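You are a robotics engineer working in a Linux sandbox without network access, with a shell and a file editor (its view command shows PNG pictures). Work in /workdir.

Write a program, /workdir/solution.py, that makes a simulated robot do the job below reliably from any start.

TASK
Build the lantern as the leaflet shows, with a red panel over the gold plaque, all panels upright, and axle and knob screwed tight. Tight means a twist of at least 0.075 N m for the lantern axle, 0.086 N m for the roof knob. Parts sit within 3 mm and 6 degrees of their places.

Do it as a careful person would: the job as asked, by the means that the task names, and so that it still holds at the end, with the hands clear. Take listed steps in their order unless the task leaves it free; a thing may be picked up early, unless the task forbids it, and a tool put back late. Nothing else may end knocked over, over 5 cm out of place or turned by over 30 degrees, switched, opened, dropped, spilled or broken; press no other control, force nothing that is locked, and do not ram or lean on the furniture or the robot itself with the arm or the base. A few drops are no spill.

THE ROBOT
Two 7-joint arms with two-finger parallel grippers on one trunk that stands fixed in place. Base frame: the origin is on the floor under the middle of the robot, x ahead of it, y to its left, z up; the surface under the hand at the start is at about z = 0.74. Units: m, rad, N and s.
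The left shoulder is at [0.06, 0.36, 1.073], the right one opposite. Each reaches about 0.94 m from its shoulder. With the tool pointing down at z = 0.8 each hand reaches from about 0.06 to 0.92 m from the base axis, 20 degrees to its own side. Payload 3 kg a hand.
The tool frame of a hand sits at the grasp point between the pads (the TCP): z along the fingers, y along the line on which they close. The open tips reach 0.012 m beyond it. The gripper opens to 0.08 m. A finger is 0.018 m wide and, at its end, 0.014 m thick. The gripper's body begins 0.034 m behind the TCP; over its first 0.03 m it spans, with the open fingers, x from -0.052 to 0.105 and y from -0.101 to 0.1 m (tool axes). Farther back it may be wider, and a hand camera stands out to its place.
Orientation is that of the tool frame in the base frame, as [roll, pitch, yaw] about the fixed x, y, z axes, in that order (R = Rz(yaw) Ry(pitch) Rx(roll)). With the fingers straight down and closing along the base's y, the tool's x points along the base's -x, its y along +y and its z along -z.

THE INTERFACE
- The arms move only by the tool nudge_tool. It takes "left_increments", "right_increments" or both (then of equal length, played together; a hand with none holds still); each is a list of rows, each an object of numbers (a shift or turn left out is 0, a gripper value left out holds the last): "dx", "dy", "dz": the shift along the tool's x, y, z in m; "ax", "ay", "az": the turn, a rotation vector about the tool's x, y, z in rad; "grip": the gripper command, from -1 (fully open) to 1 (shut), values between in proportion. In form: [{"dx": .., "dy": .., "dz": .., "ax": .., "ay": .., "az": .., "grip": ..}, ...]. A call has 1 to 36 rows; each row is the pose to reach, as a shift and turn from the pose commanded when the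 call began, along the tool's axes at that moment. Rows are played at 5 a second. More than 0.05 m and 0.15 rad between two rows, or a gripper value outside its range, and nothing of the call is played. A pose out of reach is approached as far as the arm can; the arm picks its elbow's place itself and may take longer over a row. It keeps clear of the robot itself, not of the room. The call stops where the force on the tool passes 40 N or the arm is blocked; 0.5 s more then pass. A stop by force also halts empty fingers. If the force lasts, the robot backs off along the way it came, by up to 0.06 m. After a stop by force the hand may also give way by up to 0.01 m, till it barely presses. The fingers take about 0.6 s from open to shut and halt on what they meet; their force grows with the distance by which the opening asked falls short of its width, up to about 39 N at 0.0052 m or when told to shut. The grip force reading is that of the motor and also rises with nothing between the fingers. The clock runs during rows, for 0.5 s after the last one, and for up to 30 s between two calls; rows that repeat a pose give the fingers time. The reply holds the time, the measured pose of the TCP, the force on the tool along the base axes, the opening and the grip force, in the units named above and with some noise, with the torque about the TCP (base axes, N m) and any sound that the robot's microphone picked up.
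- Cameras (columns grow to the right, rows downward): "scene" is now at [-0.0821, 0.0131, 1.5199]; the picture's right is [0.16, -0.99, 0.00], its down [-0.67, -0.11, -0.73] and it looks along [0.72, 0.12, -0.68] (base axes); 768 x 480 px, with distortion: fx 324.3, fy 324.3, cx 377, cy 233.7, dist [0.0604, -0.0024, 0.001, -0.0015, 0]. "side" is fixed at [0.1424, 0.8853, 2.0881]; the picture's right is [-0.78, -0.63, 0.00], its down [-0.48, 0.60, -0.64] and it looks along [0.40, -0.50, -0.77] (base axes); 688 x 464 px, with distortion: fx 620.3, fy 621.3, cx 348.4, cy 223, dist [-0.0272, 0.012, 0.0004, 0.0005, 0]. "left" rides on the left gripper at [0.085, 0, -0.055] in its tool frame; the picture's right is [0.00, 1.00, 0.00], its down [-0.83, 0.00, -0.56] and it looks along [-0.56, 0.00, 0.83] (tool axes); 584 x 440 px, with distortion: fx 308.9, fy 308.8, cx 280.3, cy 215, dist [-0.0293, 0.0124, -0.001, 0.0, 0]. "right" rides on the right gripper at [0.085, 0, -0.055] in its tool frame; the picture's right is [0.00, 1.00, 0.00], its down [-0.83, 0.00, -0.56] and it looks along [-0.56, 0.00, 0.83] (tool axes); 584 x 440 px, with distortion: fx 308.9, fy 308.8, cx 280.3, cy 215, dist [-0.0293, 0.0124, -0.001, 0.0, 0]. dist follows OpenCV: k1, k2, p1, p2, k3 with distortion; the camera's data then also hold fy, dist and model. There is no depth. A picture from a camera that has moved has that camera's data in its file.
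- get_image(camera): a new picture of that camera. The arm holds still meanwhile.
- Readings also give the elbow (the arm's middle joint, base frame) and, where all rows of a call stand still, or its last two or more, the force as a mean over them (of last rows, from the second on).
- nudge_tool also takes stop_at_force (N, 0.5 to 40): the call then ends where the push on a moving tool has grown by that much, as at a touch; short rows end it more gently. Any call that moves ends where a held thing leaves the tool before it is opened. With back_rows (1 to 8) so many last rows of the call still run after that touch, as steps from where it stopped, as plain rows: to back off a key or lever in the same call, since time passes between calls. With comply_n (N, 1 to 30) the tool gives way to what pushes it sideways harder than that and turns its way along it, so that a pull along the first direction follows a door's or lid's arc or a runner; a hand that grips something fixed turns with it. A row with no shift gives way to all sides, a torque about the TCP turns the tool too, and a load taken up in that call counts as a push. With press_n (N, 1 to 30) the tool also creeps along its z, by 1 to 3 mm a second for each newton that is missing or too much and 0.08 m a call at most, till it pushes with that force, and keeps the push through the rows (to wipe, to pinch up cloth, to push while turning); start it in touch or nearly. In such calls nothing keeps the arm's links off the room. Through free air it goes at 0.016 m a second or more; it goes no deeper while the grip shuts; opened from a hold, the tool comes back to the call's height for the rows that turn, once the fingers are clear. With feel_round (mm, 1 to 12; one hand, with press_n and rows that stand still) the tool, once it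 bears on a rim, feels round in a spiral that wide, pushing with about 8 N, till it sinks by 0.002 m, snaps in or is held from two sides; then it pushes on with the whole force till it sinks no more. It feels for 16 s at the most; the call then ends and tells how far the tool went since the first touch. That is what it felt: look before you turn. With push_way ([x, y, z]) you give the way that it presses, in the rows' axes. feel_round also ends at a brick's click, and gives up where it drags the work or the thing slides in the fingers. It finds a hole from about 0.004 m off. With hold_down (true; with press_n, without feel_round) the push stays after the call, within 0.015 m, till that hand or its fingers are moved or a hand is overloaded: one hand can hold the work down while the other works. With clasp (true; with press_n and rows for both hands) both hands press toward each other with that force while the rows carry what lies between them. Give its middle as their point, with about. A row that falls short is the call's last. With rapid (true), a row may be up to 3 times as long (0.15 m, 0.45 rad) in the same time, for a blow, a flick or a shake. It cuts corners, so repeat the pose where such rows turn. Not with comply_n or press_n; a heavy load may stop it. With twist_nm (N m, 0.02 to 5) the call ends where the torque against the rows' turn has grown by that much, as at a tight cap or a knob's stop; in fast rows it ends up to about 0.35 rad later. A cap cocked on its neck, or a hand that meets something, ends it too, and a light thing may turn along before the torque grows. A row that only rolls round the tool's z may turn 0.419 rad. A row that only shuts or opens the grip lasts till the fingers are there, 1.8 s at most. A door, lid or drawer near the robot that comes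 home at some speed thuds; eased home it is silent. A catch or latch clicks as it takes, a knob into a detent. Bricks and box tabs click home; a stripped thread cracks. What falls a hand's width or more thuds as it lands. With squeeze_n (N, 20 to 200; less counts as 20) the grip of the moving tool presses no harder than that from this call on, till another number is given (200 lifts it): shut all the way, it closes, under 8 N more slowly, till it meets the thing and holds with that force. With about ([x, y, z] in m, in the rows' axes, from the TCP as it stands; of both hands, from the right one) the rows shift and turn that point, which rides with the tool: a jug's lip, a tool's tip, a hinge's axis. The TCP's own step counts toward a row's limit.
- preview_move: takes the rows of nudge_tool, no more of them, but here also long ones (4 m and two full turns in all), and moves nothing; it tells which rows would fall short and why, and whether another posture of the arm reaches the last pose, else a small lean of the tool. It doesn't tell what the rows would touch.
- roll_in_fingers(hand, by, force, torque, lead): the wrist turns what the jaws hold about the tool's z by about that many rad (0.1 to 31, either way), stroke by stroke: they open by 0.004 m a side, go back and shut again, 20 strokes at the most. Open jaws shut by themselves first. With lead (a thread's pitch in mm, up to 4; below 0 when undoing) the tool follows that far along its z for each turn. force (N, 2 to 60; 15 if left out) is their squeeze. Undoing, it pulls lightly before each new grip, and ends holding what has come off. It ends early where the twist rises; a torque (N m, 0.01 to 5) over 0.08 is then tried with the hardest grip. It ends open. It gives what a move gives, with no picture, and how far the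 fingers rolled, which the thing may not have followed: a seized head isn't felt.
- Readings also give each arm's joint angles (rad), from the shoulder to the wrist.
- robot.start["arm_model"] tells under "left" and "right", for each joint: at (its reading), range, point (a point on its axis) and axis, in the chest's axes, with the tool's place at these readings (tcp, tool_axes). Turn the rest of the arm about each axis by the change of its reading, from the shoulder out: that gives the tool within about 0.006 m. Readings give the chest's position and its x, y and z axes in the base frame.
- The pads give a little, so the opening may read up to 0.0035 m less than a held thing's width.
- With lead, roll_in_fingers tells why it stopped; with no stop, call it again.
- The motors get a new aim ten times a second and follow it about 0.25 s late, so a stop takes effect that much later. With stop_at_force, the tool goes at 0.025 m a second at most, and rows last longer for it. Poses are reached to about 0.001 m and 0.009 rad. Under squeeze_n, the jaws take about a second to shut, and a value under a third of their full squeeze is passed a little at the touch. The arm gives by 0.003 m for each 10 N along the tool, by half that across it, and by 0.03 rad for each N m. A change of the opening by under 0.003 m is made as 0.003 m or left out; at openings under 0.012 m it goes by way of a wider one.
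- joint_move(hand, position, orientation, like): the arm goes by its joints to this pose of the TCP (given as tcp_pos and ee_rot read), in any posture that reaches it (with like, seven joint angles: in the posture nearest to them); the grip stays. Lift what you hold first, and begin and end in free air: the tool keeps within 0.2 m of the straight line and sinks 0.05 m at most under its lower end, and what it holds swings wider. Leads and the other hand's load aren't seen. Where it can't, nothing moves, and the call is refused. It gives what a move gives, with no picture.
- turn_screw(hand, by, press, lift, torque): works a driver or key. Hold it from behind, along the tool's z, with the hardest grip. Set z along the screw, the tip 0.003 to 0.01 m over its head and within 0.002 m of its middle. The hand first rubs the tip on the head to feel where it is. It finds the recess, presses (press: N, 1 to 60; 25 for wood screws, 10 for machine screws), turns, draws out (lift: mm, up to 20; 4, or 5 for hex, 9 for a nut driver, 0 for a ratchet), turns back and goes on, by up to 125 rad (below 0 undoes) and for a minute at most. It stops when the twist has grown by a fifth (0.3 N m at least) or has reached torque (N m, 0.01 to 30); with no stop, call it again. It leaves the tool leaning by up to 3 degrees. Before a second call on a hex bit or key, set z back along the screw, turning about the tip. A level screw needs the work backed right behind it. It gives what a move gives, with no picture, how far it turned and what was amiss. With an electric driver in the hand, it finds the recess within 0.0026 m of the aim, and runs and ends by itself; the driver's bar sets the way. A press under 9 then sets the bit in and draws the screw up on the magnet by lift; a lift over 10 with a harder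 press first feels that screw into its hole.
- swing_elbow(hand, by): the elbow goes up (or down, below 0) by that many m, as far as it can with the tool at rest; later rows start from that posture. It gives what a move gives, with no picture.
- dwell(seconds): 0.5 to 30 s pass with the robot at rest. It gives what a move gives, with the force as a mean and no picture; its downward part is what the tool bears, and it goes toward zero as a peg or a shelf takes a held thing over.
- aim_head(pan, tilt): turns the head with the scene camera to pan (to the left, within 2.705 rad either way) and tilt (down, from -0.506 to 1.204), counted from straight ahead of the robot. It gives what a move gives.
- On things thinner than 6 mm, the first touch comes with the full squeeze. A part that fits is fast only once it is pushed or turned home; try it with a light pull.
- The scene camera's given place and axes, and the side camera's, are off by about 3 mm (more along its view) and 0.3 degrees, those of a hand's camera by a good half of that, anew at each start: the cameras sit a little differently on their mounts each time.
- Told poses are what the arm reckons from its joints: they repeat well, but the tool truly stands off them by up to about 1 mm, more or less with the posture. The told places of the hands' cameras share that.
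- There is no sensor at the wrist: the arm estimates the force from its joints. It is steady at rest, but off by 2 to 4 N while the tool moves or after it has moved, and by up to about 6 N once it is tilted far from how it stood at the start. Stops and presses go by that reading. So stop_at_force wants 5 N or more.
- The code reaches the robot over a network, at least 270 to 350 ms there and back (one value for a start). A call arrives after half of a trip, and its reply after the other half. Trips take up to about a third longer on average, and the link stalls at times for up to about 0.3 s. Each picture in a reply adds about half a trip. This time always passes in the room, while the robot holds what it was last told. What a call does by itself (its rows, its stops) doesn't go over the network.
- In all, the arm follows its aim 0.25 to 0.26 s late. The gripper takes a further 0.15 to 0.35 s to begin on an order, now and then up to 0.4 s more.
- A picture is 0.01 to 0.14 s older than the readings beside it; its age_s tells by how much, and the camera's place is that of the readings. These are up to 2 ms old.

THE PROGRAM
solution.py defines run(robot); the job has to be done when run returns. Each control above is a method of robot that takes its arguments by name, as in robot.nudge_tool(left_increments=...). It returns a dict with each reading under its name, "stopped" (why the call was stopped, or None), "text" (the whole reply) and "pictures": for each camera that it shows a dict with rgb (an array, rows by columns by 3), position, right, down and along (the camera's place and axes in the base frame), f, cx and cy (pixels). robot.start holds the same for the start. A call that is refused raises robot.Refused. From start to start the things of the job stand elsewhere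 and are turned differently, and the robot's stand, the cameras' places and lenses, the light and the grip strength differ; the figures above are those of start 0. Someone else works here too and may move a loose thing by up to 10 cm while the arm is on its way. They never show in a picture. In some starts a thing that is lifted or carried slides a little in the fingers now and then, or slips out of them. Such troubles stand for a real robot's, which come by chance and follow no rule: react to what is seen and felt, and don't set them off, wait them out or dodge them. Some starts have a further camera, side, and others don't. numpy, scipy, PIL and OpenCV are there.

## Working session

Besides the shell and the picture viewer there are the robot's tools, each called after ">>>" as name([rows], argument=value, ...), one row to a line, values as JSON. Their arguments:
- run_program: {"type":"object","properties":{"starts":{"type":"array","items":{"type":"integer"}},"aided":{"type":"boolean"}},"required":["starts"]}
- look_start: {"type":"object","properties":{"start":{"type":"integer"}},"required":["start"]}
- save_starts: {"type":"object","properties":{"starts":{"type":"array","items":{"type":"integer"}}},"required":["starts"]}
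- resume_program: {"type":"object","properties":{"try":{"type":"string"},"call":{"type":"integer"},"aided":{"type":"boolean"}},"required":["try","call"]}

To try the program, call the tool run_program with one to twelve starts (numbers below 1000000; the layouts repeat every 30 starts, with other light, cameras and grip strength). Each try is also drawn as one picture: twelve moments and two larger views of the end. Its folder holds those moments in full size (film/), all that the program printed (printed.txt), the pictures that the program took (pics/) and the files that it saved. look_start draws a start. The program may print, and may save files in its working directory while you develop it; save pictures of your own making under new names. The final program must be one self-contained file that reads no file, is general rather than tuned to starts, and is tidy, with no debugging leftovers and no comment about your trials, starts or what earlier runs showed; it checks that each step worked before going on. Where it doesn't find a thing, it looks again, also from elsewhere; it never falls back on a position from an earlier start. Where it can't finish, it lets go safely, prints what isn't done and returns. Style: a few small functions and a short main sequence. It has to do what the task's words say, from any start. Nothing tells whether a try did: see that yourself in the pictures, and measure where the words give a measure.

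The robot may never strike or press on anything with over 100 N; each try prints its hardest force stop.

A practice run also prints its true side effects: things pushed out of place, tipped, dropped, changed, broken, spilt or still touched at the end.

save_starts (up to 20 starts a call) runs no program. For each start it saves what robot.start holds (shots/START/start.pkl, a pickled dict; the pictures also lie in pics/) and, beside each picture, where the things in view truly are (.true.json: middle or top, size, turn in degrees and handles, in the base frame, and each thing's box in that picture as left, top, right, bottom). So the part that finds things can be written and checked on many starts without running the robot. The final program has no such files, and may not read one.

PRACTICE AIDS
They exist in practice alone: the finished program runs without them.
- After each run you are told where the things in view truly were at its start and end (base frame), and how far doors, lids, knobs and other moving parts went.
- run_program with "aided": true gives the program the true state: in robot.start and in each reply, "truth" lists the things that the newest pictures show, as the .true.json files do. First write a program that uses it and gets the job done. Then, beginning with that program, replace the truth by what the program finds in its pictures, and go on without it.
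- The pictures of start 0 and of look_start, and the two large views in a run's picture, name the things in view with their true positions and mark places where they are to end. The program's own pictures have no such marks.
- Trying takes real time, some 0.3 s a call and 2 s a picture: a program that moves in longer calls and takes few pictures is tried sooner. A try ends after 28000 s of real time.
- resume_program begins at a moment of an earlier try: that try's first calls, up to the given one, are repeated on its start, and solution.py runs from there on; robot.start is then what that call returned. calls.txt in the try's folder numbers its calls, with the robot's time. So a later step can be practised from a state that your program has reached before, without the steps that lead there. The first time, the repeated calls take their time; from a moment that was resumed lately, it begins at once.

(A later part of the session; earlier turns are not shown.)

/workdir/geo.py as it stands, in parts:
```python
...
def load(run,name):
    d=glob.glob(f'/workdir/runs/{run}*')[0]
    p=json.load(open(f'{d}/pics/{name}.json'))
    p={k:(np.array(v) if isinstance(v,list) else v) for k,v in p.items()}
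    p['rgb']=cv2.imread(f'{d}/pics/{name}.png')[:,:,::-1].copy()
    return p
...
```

View /workdir/tmp/a.png

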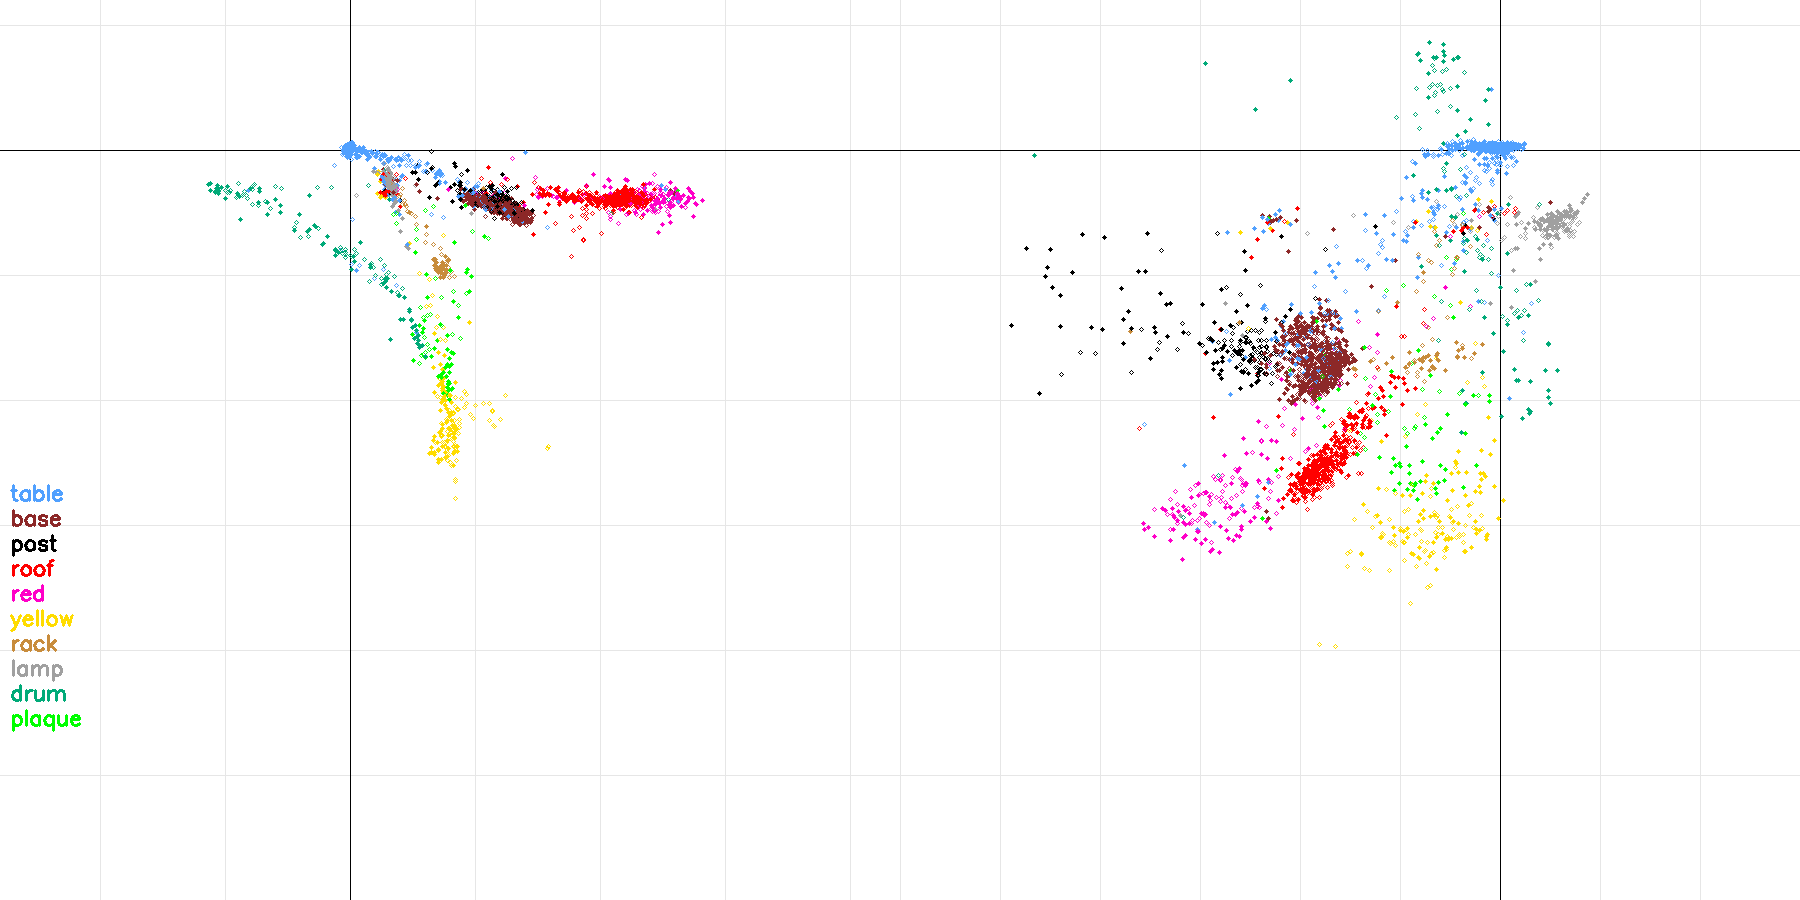

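```bash
cd /workdir; ls; wc -l src/*.py *.py
```

```text
dv.py
e.py
explib.py
geo.py
pics
runs
shots
solution.py
src
start0
tmp
vw.py
   76 src/a_head.py
   91 src/c_view.py
   48 src/d_models.py
   29 dv.py
   18 e.py
   60 explib.py
   33 geo.py
   78 solution.py
   14 vw.py
  447 total
```

```bash
cd /workdir; cat src/a_head.py src/c_view.py src/d_models.py; cat dv.py
```

```text
"""Builds the stall lantern: axle, lamp, drum, posts, red and yellow panels, roof, knob."""
import cv2
import numpy as np
from scipy.spatial.transform import Rotation

X, Y, Z = np.eye(3)
PI = np.pi


class Trouble(Exception):
    """A step can't be finished."""


def turn(vector):
    return Rotation.from_rotvec(vector).as_matrix()


def rotvec(matrix):
    return Rotation.from_matrix(matrix).as_rotvec()


def heading(angle):
    angle = np.asarray(angle, float)
    return np.stack([np.cos(angle), np.sin(angle), 0 * angle], -1)


def bearing(vector):
    return np.arctan2(vector[1], vector[0])


def wrap(angle, period=2 * PI):
    return (angle + period / 2) % period - period / 2


def norm(vector):
    return np.linalg.norm(vector, axis=-1)


def unit(vector):
    return vector / np.maximum(norm(vector), 1e-9)[..., None]


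def at(point, z):
    return np.array([point[0], point[1], z])


class Pose:
    """A place p and axes R."""

    def __init__(self, p, R=np.eye(3)):
        self.p, self.R = np.array(p, float), R

    def __matmul__(self, other):
        if isinstance(other, Pose):
            return Pose(self @ other.p, self.R @ other.R)
        return np.asarray(other) @ self.R.T + self.p

    def inverse(self):
        return Pose(-self.p @ self.R, self.R.T)

    def shifted(self, vector):
        return Pose(self.p + vector, self.R)

    @property
    def yaw(self):
        return bearing(self.R[:, 0])


def standing(point, yaw=0.0):
    return Pose(point, turn(yaw * Z))


TABLE = 0.74
MOUNT = Pose((0.085, 0, -0.0555), turn((-0.4675, -0.4675, 1.5202)))  # a hand's camera, in the tool frame


# ---------------------------------------------------------------- pictures

class View:
    """A picture with its camera; colours are logarithms, so shade is an offset."""

    def __init__(self, picture, shift=(0, 0, 0)):
        self.camera = Pose(picture["position"], np.array([picture[k] for k in ("right", "down", "along")]).T)
        self.camera = self.camera.shifted(self.camera.R @ np.array(shift, float))
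        self.focal = np.array([picture["f"], picture.get("fy", picture["f"])])
        self.centre = np.array([picture["cx"], picture["cy"]])
        self.dist = picture.get("dist", np.zeros(5))
        self.colour = np.log(cv2.GaussianBlur(picture["rgb"].astype(np.float32), (0, 0), 0.7) + 12)
        self.free = np.ones(self.colour.shape[:2], np.float32)

    def project(self, points):
        local = self.camera.inverse() @ points
        xy = np.clip(local[..., :2] / np.maximum(local[..., 2:], 1e-3), -1.6, 1.6)
        x, y, r2 = xy[..., 0], xy[..., 1], (xy ** 2).sum(-1)
        k1, k2, p1, p2, k3 = self.dist
        xy = xy * (1 + r2 * (k1 + r2 * (k2 + r2 * k3)))[..., None]
        xy += np.stack([2 * p1 * x * y + p2 * (r2 + 2 * x * x), p1 * (r2 + 2 * y * y) + 2 * p2 * x * y], -1)
        return xy * self.focal + self.centre

    def sample(self, image, pixels):
        pixels = pixels.astype(np.float32)
        return cv2.remap(image, pixels[..., 0], pixels[..., 1], cv2.INTER_LINEAR)


def find_edges(view, points, tangents, contrast, reach):
    """For points on a model's edges: the normal in the picture, the edge's offset along it, its strength.

    contrast weighs the three colours so that they rise toward the right of the tangent; zeros take any edge.
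    """
    pixels = view.project(points)
    along = unit(view.project(points + 1e-4 * tangents) - pixels)
    normal = along[:, ::-1] * [-1, 1]
    steps = np.arange(-reach - 1.5, reach + 1.6, 0.5)
    line = pixels[:, None] + steps[:, None] * normal[:, None]
    profile = sum(view.sample(view.colour, line + side * along[:, None]) for side in (-1, 0, 1)) / 3
    rise = (profile[:, 4:] - profile[:, :-4]) / 2
    rise = np.where(contrast.any(1)[:, None], np.einsum("nsc,nc->ns", rise, contrast), norm(rise))
    peak = (rise[:, 1:-1] >= rise[:, :-2]) & (rise[:, 1:-1] >= rise[:, 2:])
    merit = peak * np.sqrt(rise[:, 1:-1].clip(0)) * np.exp(-0.5 * (steps[3:-3] / reach) ** 2)
    best, rows = merit.argmax(1) + 1, np.arange(len(points))
    before, top, after = (rise[rows, best + k] for k in (-1, 0, 1))
    offset = steps[2:-2][best] + np.clip(0.25 * (before - after) / np.minimum(before - 2 * top + after, -1e-6), -0.5, 0.5)
    seen = (view.sample(view.free, line[:, [0, len(steps) // 2, -1]]).min(1) > 0.99)
    return pixels + offset[:, None] * normal, normal, np.clip(top / 0.06 - 0.3, 0, 1) * (merit.max(1) > 0) * seen, seen


def fit(views, model, start, spread, reaches=(8, 5, 3, 2, 2)):
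    """Moves a model's parameters till its edges lie on the pictures' edges; also gives the share that do."""
    start, spread = np.array(start, float), np.array(spread, float)
    value = start.copy()
    for reach in reaches:
        rows, share, count = [], 0, 1e-6
        for view in views:
            points, tangents, contrast, shown = model(value, view)
            found, normal, weight, seen = find_edges(view, points, tangents, contrast, reach)
            pixels = view.project(points)
            slopes = [(view.project(model(value + step, view)[0]) - pixels) * 100 for step in np.diag(spread / 100)]
            gap = ((found - pixels) * normal).sum(1)
            rows.append(np.c_[(np.array(slopes) * normal).sum(2).T, gap, weight * shown])
            share += (weight * shown)[abs(gap) < 1.2].sum()
            count += (seen * shown).sum()
        rows = np.vstack(rows)
        slopes, gap, weight = rows[:, :-2], rows[:, -2], rows[:, -1]
        step = np.zeros(len(value))
        for scale in (0.6, 0.4, 0.25, 0.2):
            trust = weight / (1 + ((gap - slopes @ step) / (scale * reach)) ** 2) ** 2 / 2
            step = np.linalg.solve((slopes.T * trust) @ slopes + np.eye(len(value)),
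                                   (slopes.T * trust) @ gap + (start - value) / spread)
        value = value + step * spread
    return value, share / max(count, 20)


LIGHTER, BLUER, ANY = np.ones(3) / 3, np.array([-0.6, 0, 0.6]), np.zeros(3)


def edge(first, last, count, contrast=ANY, shown=True):
    """Samples of a straight edge: points, tangents, contrast and whether they show."""
    first, last = np.array(first, float), np.array(last, float)
    points = first + np.linspace(0.12, 0.88, count)[:, None] * (last - first)
    return points, np.tile(unit(last - first), (count, 1)), np.tile(contrast, (count, 1)), np.full(count, shown)


def join(parts, pose=Pose((0, 0, 0))):
    points, tangents, contrast, shown = (np.concatenate(column) for column in zip(*parts))
    return pose @ points, tangents @ pose.R.T, contrast, shown


def arc(centre, radius, count, contrast=ANY, first=0.0, last=2 * PI):
    """Samples of a level circle; seen from above, contrast rises outward."""
    angle = first + (np.arange(count) + 0.5) / count * (last - first)
    return centre + radius * heading(angle), heading(angle + PI / 2), np.tile(contrast, (count, 1)), np.full(count, True)


def polygon(centre, radius, sides, first, count, contrast=ANY):
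    corners = centre + radius * heading(first + np.arange(sides + 1) * 2 * PI / sides)
    return [edge(a, b, count, contrast) for a, b in zip(corners, corners[1:])]


def flanks(eye, radius, low, high, count, contrast=ANY):
    """The two outlines of an upright cylinder, for a camera at eye."""
    half = np.arccos(min(radius / norm(eye[:2]), 1))
    left, right = radius * heading(bearing(eye) - half), radius * heading(bearing(eye) + half)
    return [edge(left + high * Z, left + low * Z, count, contrast), edge(right + low * Z, right + high * Z, count, contrast)]


def near_rim(eye, radius, z, count, contrast=ANY):
    half = np.arccos(min(radius / norm(eye[:2]), 1))
    return arc(z * Z, radius, count, contrast, bearing(eye) - half, bearing(eye) + half)


def far_rim(eye, radius, z, count, contrast=ANY):
    half = np.arccos(min(radius / norm(eye[:2]), 1))
    return arc(z * Z, radius, count, contrast, bearing(eye) + half, bearing(eye) - half + 2 * PI)


def pad_edges(eye):
    """The outer edges of the open fingers' dark pads, in the tool frame."""
    parts = []
    for s in (1, -1):
        parts += [edge((0.0085, s * 0.0495, 0.0096), (0.0085, s * 0.0495, -0.0058), 16, -s * LIGHTER),
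                  edge((0.0085, s * 0.0481, -0.0058), (-0.0081, s * 0.0481, -0.0058), 14, -s * LIGHTER),
                  edge((0.0085, s * 0.042, 0.0096), (0.0085, s * 0.0495, 0.0096), 8, -s * LIGHTER),
                  edge((-0.0081, s * 0.0481, -0.0058), (-0.0081, s * 0.042, -0.0058), 8, -s * LIGHTER)]
    return parts


def camera_error(picture):
    """How far a hand's camera sits from its told place, in its own axes, by where it sees the pads."""
    view = View(picture)
    tool = view.camera @ MOUNT.inverse()
    tries = [fit([view], lambda x, _: join(pad_edges(None), tool.shifted(-view.camera.R @ x)), start, [0.003] * 3,
                 (14, 10, 6, 3, 2, 2)) for start in np.r_[[np.zeros(3)], 0.003 * np.eye(3), -0.003 * np.eye(3)]]
    return max(tries, key=lambda result: result[1])[0]


import pickle,glob,json,re,sys,time
for f in sorted(glob.glob('/workdir/src/[a-y]_*.py')): exec(compile(open(f).read(),f,'exec'))
from geo import load
np.set_printoptions(precision=4,suppress=True,linewidth=160)
def truth(s):
    seen={}
    for f in sorted(glob.glob(f'/workdir/shots/{s%30}/pics/*.true.json')):
        for t in json.load(open(f))['things']: seen[(t['name'],tuple(t['centre']))]=t
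    return lambda n:[t for t in seen.values() if n in t['name']]
def draw(v,rgb,samples,sc=2,col=(0,255,0),im=None,g=0.7):
    if im is None: im=cv2.resize((255*(rgb[:,:,::-1]/255.)**g).astype(np.uint8),None,fx=sc,fy=sc,interpolation=cv2.INTER_CUBIC)
    for q,s in zip(v.project(samples[0]),samples[3]):
        if s: cv2.circle(im,(int((q[0]+.5)*sc*16-8),int((q[1]+.5)*sc*16-8)),16,col,-1,cv2.LINE_AA,4)
    return im
import functools
@functools.cache
def cal(run,hand): return camera_error(load(run,'000_'+hand)) if hand in('left','right') else np.zeros(3)
def V(run,name):
    p=load(run,name); v=View(p,cal(run,name.split('_')[1])); v.rgb=p['rgb']; return v
def crop(v,samples,sc=3,pad=15,size=None,g=0.7):
    im=draw(v,v.rgb,samples,sc,g=g); q=v.project(samples[0]); a=np.clip(q.min(0)-pad,0,None)*sc; b=(q.max(0)+pad)*sc
    im=im[int(a[1]):int(b[1]),int(a[0]):int(b[0])][::-1,::-1]
    if size:
        k=size/max(im.shape[:2]); im=cv2.resize(im,None,fx=k,fy=k,interpolation=cv2.INTER_AREA)[:size,:size]; o=np.zeros((size,size,3),np.uint8); o[:im.shape[0],:im.shape[1]]=im; return o
    return im
def sheet(ims,cols,f='/workdir/tmp/a.png'):
    ims=list(ims)
    while len(ims)%cols: ims.append(ims[0]*0)
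    cv2.imwrite(f,np.vstack([np.hstack(ims[i:i+cols]) for i in range(0,len(ims),cols)]))
```

```bash
cd /workdir; cat explib.py; ls runs; cat shots/4/*scene.true.json 2>/dev/null | head -50; ls shots/4 shots/4/pics
```

```text
import numpy as np, cv2, pickle, json
from scipy.spatial.transform import Rotation as Rot

def rz(a): return Rot.from_euler('z',a).as_matrix()
def ry(a): return Rot.from_euler('y',a).as_matrix()
def rx(a): return Rot.from_euler('x',a).as_matrix()
DOWN=np.diag([-1.,1.,-1.])
CAM=np.array([0.085,0,-0.055]); AL=np.array([-0.5625,0,0.8268])
np.set_printoptions(precision=4,suppress=True)
class Arm:
    def __init__(s,robot,name):
        s.r=robot; s.n=name; s.sync(robot.start)
    def sync(s,rep):
        s.p=np.array(rep[s.n+'_tcp_pos']); s.R=Rot.from_euler('xyz',rep[s.n+'_ee_rot']).as_matrix()
    def show(s,rep,tag=''):
        n=s.n
        print(tag,n,'t',rep['time'],'cmd',s.p,'at',rep[n+'_tcp_pos'],rep[n+'_ee_rot'],'F',rep[n+'_ft_force'],'T',rep[n+'_torque'],'open',rep[n+'_opening'],rep[n+'_finger_force'],'stop',rep['stopped'])
        for l in rep['text'].split('\n'):
            if not l.startswith(('left_','right_','time','chest','head')) and 'joints allow' not in l and 'stops so far' not in l: print('    |',l)
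    def go(s,p,R=None,step=0.04,astep=0.13,grip=None,hold=0,**kw):
        R=s.R if R is None else R
        d=s.R.T@(np.array(p)-s.p); w=Rot.from_matrix(s.R.T@R).as_rotvec()
        n=int(max(np.linalg.norm(d)/step,np.linalg.norm(w)/astep))+1
        if n>36-hold:
            s.go((s.p+p)/2,s.R@Rot.from_rotvec(w/2).as_matrix(),step,astep,grip,**kw)
            return s.go(p,R,step,astep,grip,hold,**kw)
        rows=[dict(zip(('dx','dy','dz','ax','ay','az'),map(float,np.r_[d,w]*(i+1)/n))) for i in range(n)]
        rows+=[dict(rows[-1]) for _ in range(hold)]
        if grip is not None:
            for r in rows: r['grip']=grip
        rep=s.r.nudge_tool(**{s.n+'_increments':rows},**kw)
        p0=s.p; s.p=np.array(p,float); s.R=R
        s.show(rep)
        if 'row\'s line' in rep['text']:
            u=(s.p-p0)/np.linalg.norm(s.p-p0); s.p=p0+u*((np.array(rep[s.n+'_tcp_pos'])-p0)@u)
        elif rep['stopped'] or 'out of reach' in rep['text'] or 'press_n' in kw: s.sync(rep)
        s.rep=rep
        return rep
    def by(s,d,**kw): return s.go(s.p+np.array(d),s.R,**kw)
    def grip(s,w,**kw):
        rep=s.r.nudge_tool(**{s.n+'_increments':[{'grip':float(np.clip(1-w/0.04,-1,1))}]},**kw); s.show(rep,'grip'); s.rep=rep; return rep
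    def pic(s): return s.r.get_image(camera=s.n)
    def view(s,target,dist,yaw,pitch=0):
        R=rz(yaw)@ry(-pitch)@DOWN
        p=np.array(target)-R@AL*dist-R@CAM
        s.go(p,R,hold=1)
        return s.pic()
def both(robot,L,R,pl,Rl,pr,Rr,**kw):
    rows={}
    ds=[(a,np.r_[a.R.T@(np.array(p)-a.p),Rot.from_matrix(a.R.T@Q).as_rotvec()]) for a,p,Q in ((L,pl,Rl),(R,pr,Rr))]
    n=int(max(max(np.linalg.norm(d[:3])/0.048,np.linalg.norm(d[3:])/0.145) for a,d in ds))+1
    for a,d in ds: rows[a.n+'_increments']=[dict(zip(('dx','dy','dz','ax','ay','az'),map(float,d*(i+1)/n))) for i in range(n)]
    rep=robot.nudge_tool(**rows,**kw); L.p,L.R,R.p,R.R=np.array(pl),Rl,np.array(pr),Rr
    L.show(rep); R.show(rep)
def hd(a): return np.array([np.cos(a),np.sin(a),0])
def wrap(a,p=2*np.pi): return (a+p/2)%p-p/2
def yawto(A,p,yaw,y0):
    n=int(abs(yaw-y0)/2.5)+1; p0=A.p.copy()
    for i in range(n): A.go(p0+(np.array(p)-p0)*(i+1)/n,rz(y0+(yaw-y0)*(i+1)/n)@DOWN,step=0.048,astep=0.145,hold=1)
    return yaw
003_start0
004_start0
005_start4
006_start4
007_start30
007_start31
007_start32
007_start33
007_start34
007_start35
008_start4
009_start4
010_start4
011_start4
012_start4
013_start4
014_start4
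015_start4
016_start4
017_start4
018_start4
019_start4
020_start4
021_start22
022_start4
shots/4:
pics
start.pkl

shots/4/pics:
000_left.json
000_left.png
000_left.true.json
000_right.json
000_right.png
000_right.true.json
000_scene.json
000_scene.png
000_scene.true.json
000_side.json
000_side.png
000_side.true.json
```

View /workdir/shots/4/pics/000_scene.png

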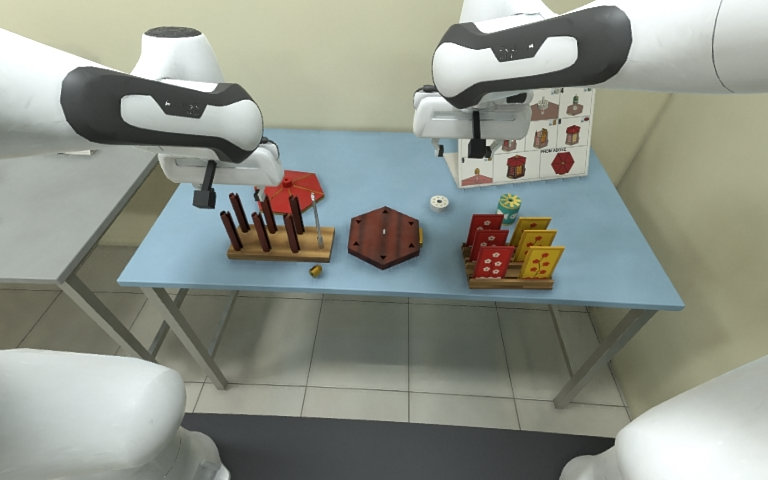

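```bash
cd /workdir; cat vw.py geo.py; python -c "
import json
for t in json.load(open('shots/4/pics/000_scene.true.json'))['things']: print(t)
"; ls runs/007_start30/pics runs/022_start4; cat runs/007_start30/printed.txt | head -30
```

```text
import sys,cv2,glob,numpy as np
# usage: vw.py run cams first n cols scale
run=sorted(glob.glob(f'runs/{sys.argv[1]}*'))[0]
fs=[f for f in sorted(glob.glob(run+'/pics/*.png'),key=lambda f:int(f.split('/')[-1].split('_')[0])) if any(c in f.split('/')[-1] for c in sys.argv[2].split(',')) and '/000_' not in f]
a,n,cols,sc=int(sys.argv[3]),int(sys.argv[4]),int(sys.argv[5]),float(sys.argv[6])
print(len(fs)); fs=fs[a:][:n]; print([f.split('/')[-1] for f in fs])
ims=[]
for f in fs:
    im=cv2.imread(f)
    if 'left' in f or 'right' in f: im=im[::-1,::-1]
    im=cv2.resize(im,(int(584*sc),int(440*sc)),interpolation=cv2.INTER_CUBIC)
    cv2.putText(im,f.split('/')[-1][:-4],(5,20),0,0.6,(0,0,255),2); ims.append(im)
while len(ims)%cols: ims.append(ims[0]*0)
cv2.imwrite('tmp/a.png',np.vstack([np.hstack(ims[i:i+cols]) for i in range(0,len(ims),cols)]))
import json,cv2,numpy as np,glob
np.set_printoptions(precision=4,suppress=True)
def load(run,name):
    d=glob.glob(f'/workdir/runs/{run}*')[0]
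    p=json.load(open(f'{d}/pics/{name}.json'))
    p={k:(np.array(v) if isinstance(v,list) else v) for k,v in p.items()}
    p['rgb']=cv2.imread(f'{d}/pics/{name}.png')[:,:,::-1].copy()
    return p
def ray(p,u,v):
    K=np.array([[p['f'],0,p['cx']],[0,p['fy'],p['cy']],[0,0,1]])
    x,y=cv2.undistortPoints(np.array([[[u,v]]],float),K,p['dist'])[0,0]
    r=p['along']+p['right']*x+p['down']*y; return p['position'],r/np.linalg.norm(r)
def onz(p,u,v,z):
    o,r=ray(p,u,v); return o+r*(z-o[2])/r[2]
def tri(rs):
    A=sum(np.eye(3)-np.outer(r,r) for o,r in rs); b=sum((np.eye(3)-np.outer(r,r))@o for o,r in rs); return np.linalg.solve(A,b)
def proj(p,X):
    X=np.asarray(X,float); c=(X-p['position'])@np.array([p['right'],p['down'],p['along']]).T
    x,y=c[...,0]/c[...,2],c[...,1]/c[...,2]; k1,k2,p1,p2,k3=p['dist']; r=x*x+y*y; s=1+r*(k1+r*(k2+r*k3))
    return np.stack([p['f']*(x*s+2*p1*x*y+p2*(r+2*x*x))+p['cx'],p['fy']*(y*s+p1*(r+2*y*y)+2*p2*x*y)+p['cy']],-1)
def rect(p,c,eu,ev,half,res,g=1.0,grid=0.005):
    """picture of the plane through c; eu to the right, ev up"""
    hu,hv=(half,half) if np.isscalar(half) else half
    u=np.arange(-hu,hu,res); v=np.arange(hv,-hv,-res)
    X=np.array(c)+u[None,:,None]*np.array(eu)+v[:,None,None]*np.array(ev)
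    q=proj(p,X).astype(np.float32)
    im=cv2.remap(p['rgb'][:,:,::-1],q[...,0],q[...,1],cv2.INTER_CUBIC)
    im=(255*(im/255.)**g).astype(np.uint8)
    if grid:
        for a in np.arange(-int(hu/grid),int(hu/grid)+1):
            for b in np.arange(-int(hv/grid),int(hv/grid)+1):
                cv2.circle(im,(int(round((a*grid+hu)/res)),int(round((hv-b*grid)/res))),1 if (a or b) else 3,(0,255,0),-1)
    return im
{'name': 'lantern base', 'centre': [0.632, 0.022, 0.759], 'size': [0.22, 0.199, 0.038], 'yaw': 0.0, 'tilt': 0, 'foot_top_z': [0.74, 0.778], 'box': [347, 206, 423, 270]}
{'name': 'ring lamp', 'centre': [0.775, -0.132, 0.75], 'size': [0.054, 0.051, 0.02], 'yaw': -168.0, 'tilt': 0, 'foot_top_z': [0.74, 0.76], 'box': [430, 196, 448, 213]}
{'name': 'carp drum', 'centre': [0.731, -0.318, 0.775], 'size': [0.057, 0.054, 0.07], 'yaw': 178.0, 'tilt': 0, 'foot_top_z': [0.74, 0.81], 'box': [495, 193, 521, 226]}
{'name': 'grooved post', 'centre': [0.562, 0.405, 0.817], 'size': [0.024, 0.024, 0.139], 'yaw': 0.0, 'tilt': 0, 'foot_top_z': [0.748, 0.887], 'box': [220, 210, 243, 251]}
{'name': 'grooved post', 'centre': [0.562, 0.33, 0.817], 'size': [0.024, 0.024, 0.139], 'yaw': 0.0, 'tilt': 0, 'foot_top_z': [0.748, 0.887], 'box': [251, 212, 272, 252]}
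{'name': 'grooved post', 'centre': [0.562, 0.255, 0.817], 'size': [0.024, 0.024, 0.139], 'yaw': 0.0, 'tilt': 0, 'foot_top_z': [0.748, 0.887], 'box': [283, 213, 301, 253]}
{'name': 'grooved post', 'centre': [0.628, 0.405, 0.817], 'size': [0.024, 0.024, 0.139], 'yaw': 0.0, 'tilt': 0, 'foot_top_z': [0.748, 0.887], 'box': [229, 192, 251, 233]}
{'name': 'grooved post', 'centre': [0.628, 0.33, 0.817], 'size': [0.024, 0.024, 0.139], 'yaw': 0.0, 'tilt': 0, 'foot_top_z': [0.748, 0.887], 'box': [260, 194, 278, 234]}
{'name': 'grooved post', 'centre': [0.628, 0.255, 0.817], 'size': [0.024, 0.024, 0.139], 'yaw': 0.0, 'tilt': 0, 'foot_top_z': [0.748, 0.887], 'box': [288, 195, 305, 235]}
{'name': 'red silk panel', 'centre': [0.499, -0.233, 0.809], 'size': [0.075, 0.005, 0.123], 'yaw': -87.0, 'tilt': 2, 'foot_top_z': [0.748, 0.871], 'box': [472, 246, 515, 279]}
{'name': 'yellow silk panel', 'centre': [0.504, -0.343, 0.809], 'size': [0.075, 0.005, 0.123], 'yaw': -87.0, 'tilt': 2, 'foot_top_z': [0.748, 0.871], 'box': [517, 246, 565, 280]}
{'name': 'red silk panel', 'centre': [0.55, -0.23, 0.809], 'size': [0.075, 0.005, 0.123], 'yaw': -87.0, 'tilt': 2, 'foot_top_z': [0.748, 0.871], 'box': [469, 230, 509, 262]}
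{'name': 'yellow silk panel', 'centre': [0.556, -0.34, 0.809], 'size': [0.075, 0.005, 0.123], 'yaw': -87.0, 'tilt': 2, 'foot_top_z': [0.748, 0.871], 'box': [512, 230, 557, 262]}
{'name': 'red silk panel', 'centre': [0.602, -0.228, 0.809], 'size': [0.075, 0.005, 0.123], 'yaw': -87.0, 'tilt': 2, 'foot_top_z': [0.748, 0.871], 'box': [465, 214, 504, 247]}
{'name': 'yellow silk panel', 'centre': [0.603, -0.338, 0.809], 'size': [0.075, 0.005, 0.123], 'yaw': -87.0, 'tilt': 2, 'foot_top_z': [0.748, 0.871], 'box': [508, 217, 552, 247]}
{'name': 'lantern roof', 'centre': [0.809, 0.328, 0.767], 'size': [0.224, 0.194, 0.055], 'yaw': 24.0, 'tilt': 0, 'foot_top_z': [0.74, 0.795], 'handles': [[0.809, 0.328, 0.786]], 'box': [254, 170, 324, 215]}
runs/007_start30/pics:
000_left.json
000_left.png
000_right.json
000_right.png
000_scene.json
000_scene.png
000_side.json
000_side.png
002_left.json
002_left.png
003_right.json
003_right.png
004_scene.json
004_scene.png

runs/022_start4:
calls.txt
film
film.png
pics
printed.txt
solution.py
 left t 2.3 cmd [0.66 0.28 1.12] at [0.6588, 0.281, 1.1203] [3.14, -0.349, -3.14] F [1.5, 0.7, 0.4] T [-0.15, -0.03, -0.02] open 0.08 0.1 stop None
 right t 2.3 cmd [ 0.66 -0.2   1.12] at [0.6593, -0.2002, 1.12] [-3.14, -0.347, -3.142] F [-1.3, 0.5, -0.2] T [-0.15, 0.01, 0.11] open 0.08 0.1 stop None
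```

```bash
cd /workdir; python - <<'E'
import cv2,numpy as np
rows=[]
for s in (30,33):
    d=f'runs/007_start{s}/pics/'
    a=cv2.imread(d+'002_left.png')[::-1,::-1]; b=cv2.imread(d+'003_right.png')[::-1,::-1]; c=cv2.resize(cv2.imread(d+'004_scene.png'),(704,440))
    rows.append(np.hstack([a,b,c]))
cv2.imwrite('tmp/a.png',np.vstack(rows))
E
```

```text
(no output)
```

View /workdir/tmp/a.png

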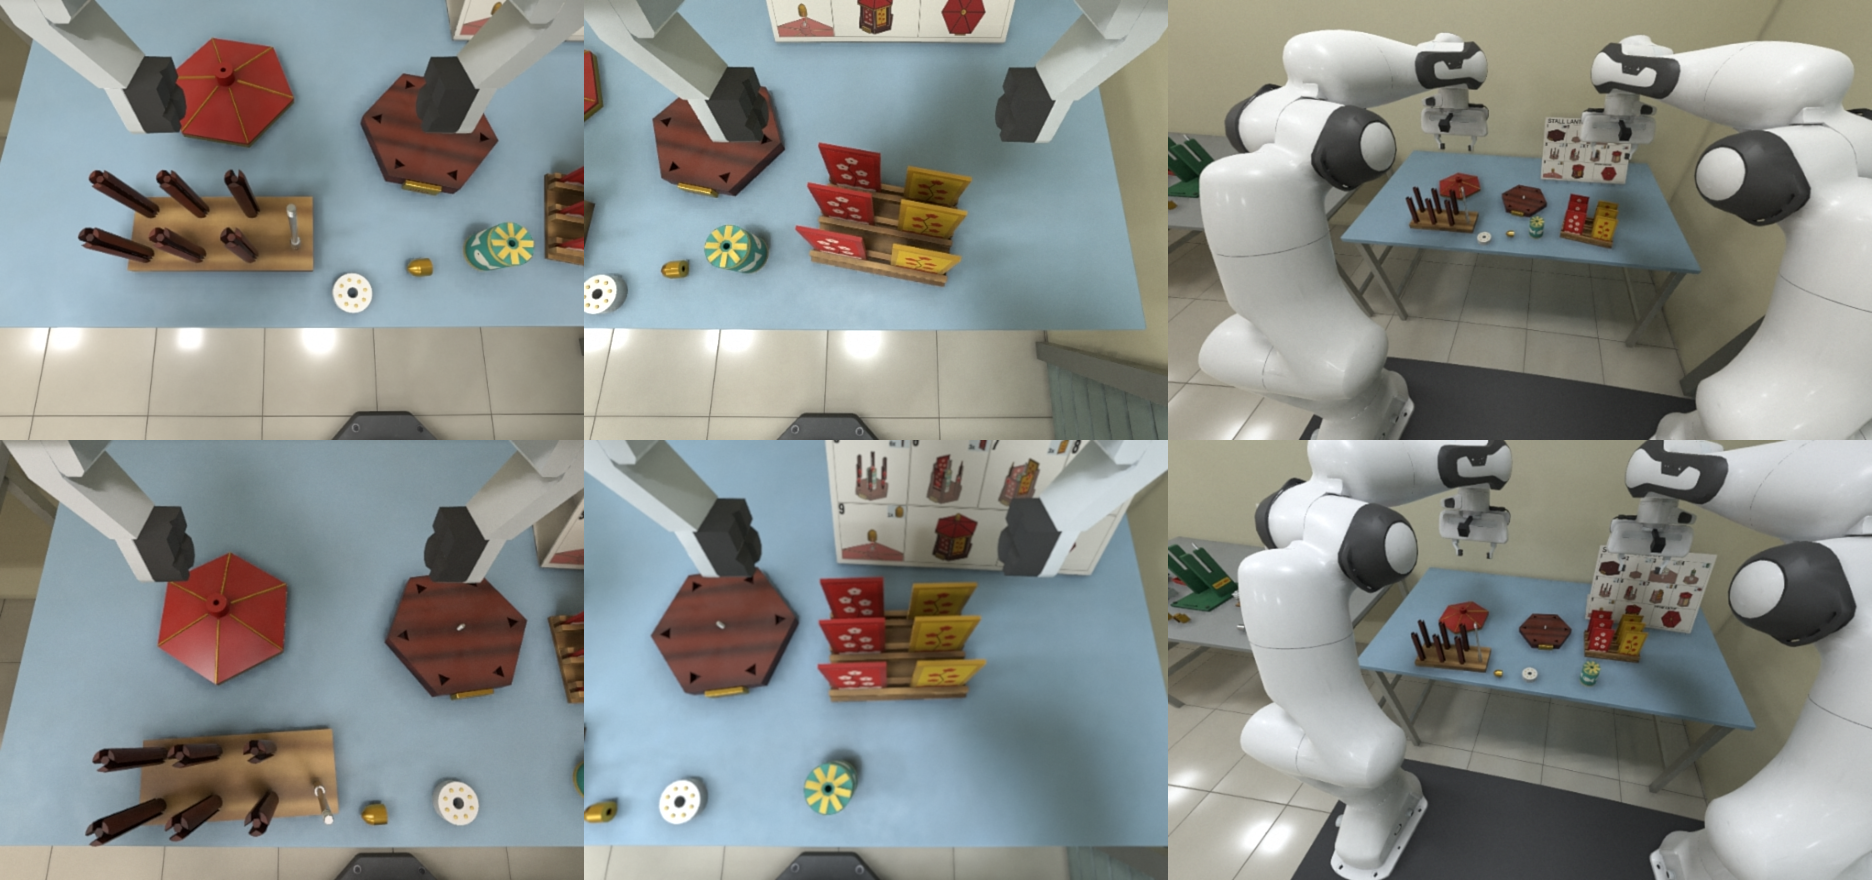

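```bash
cd /workdir; python vw.py 016 left 10 6 3 1.1
```

```text
30
['208_left.png', '211_left.png', '217_left.png', '219_left.png', '222_left.png', '226_left.png']
```

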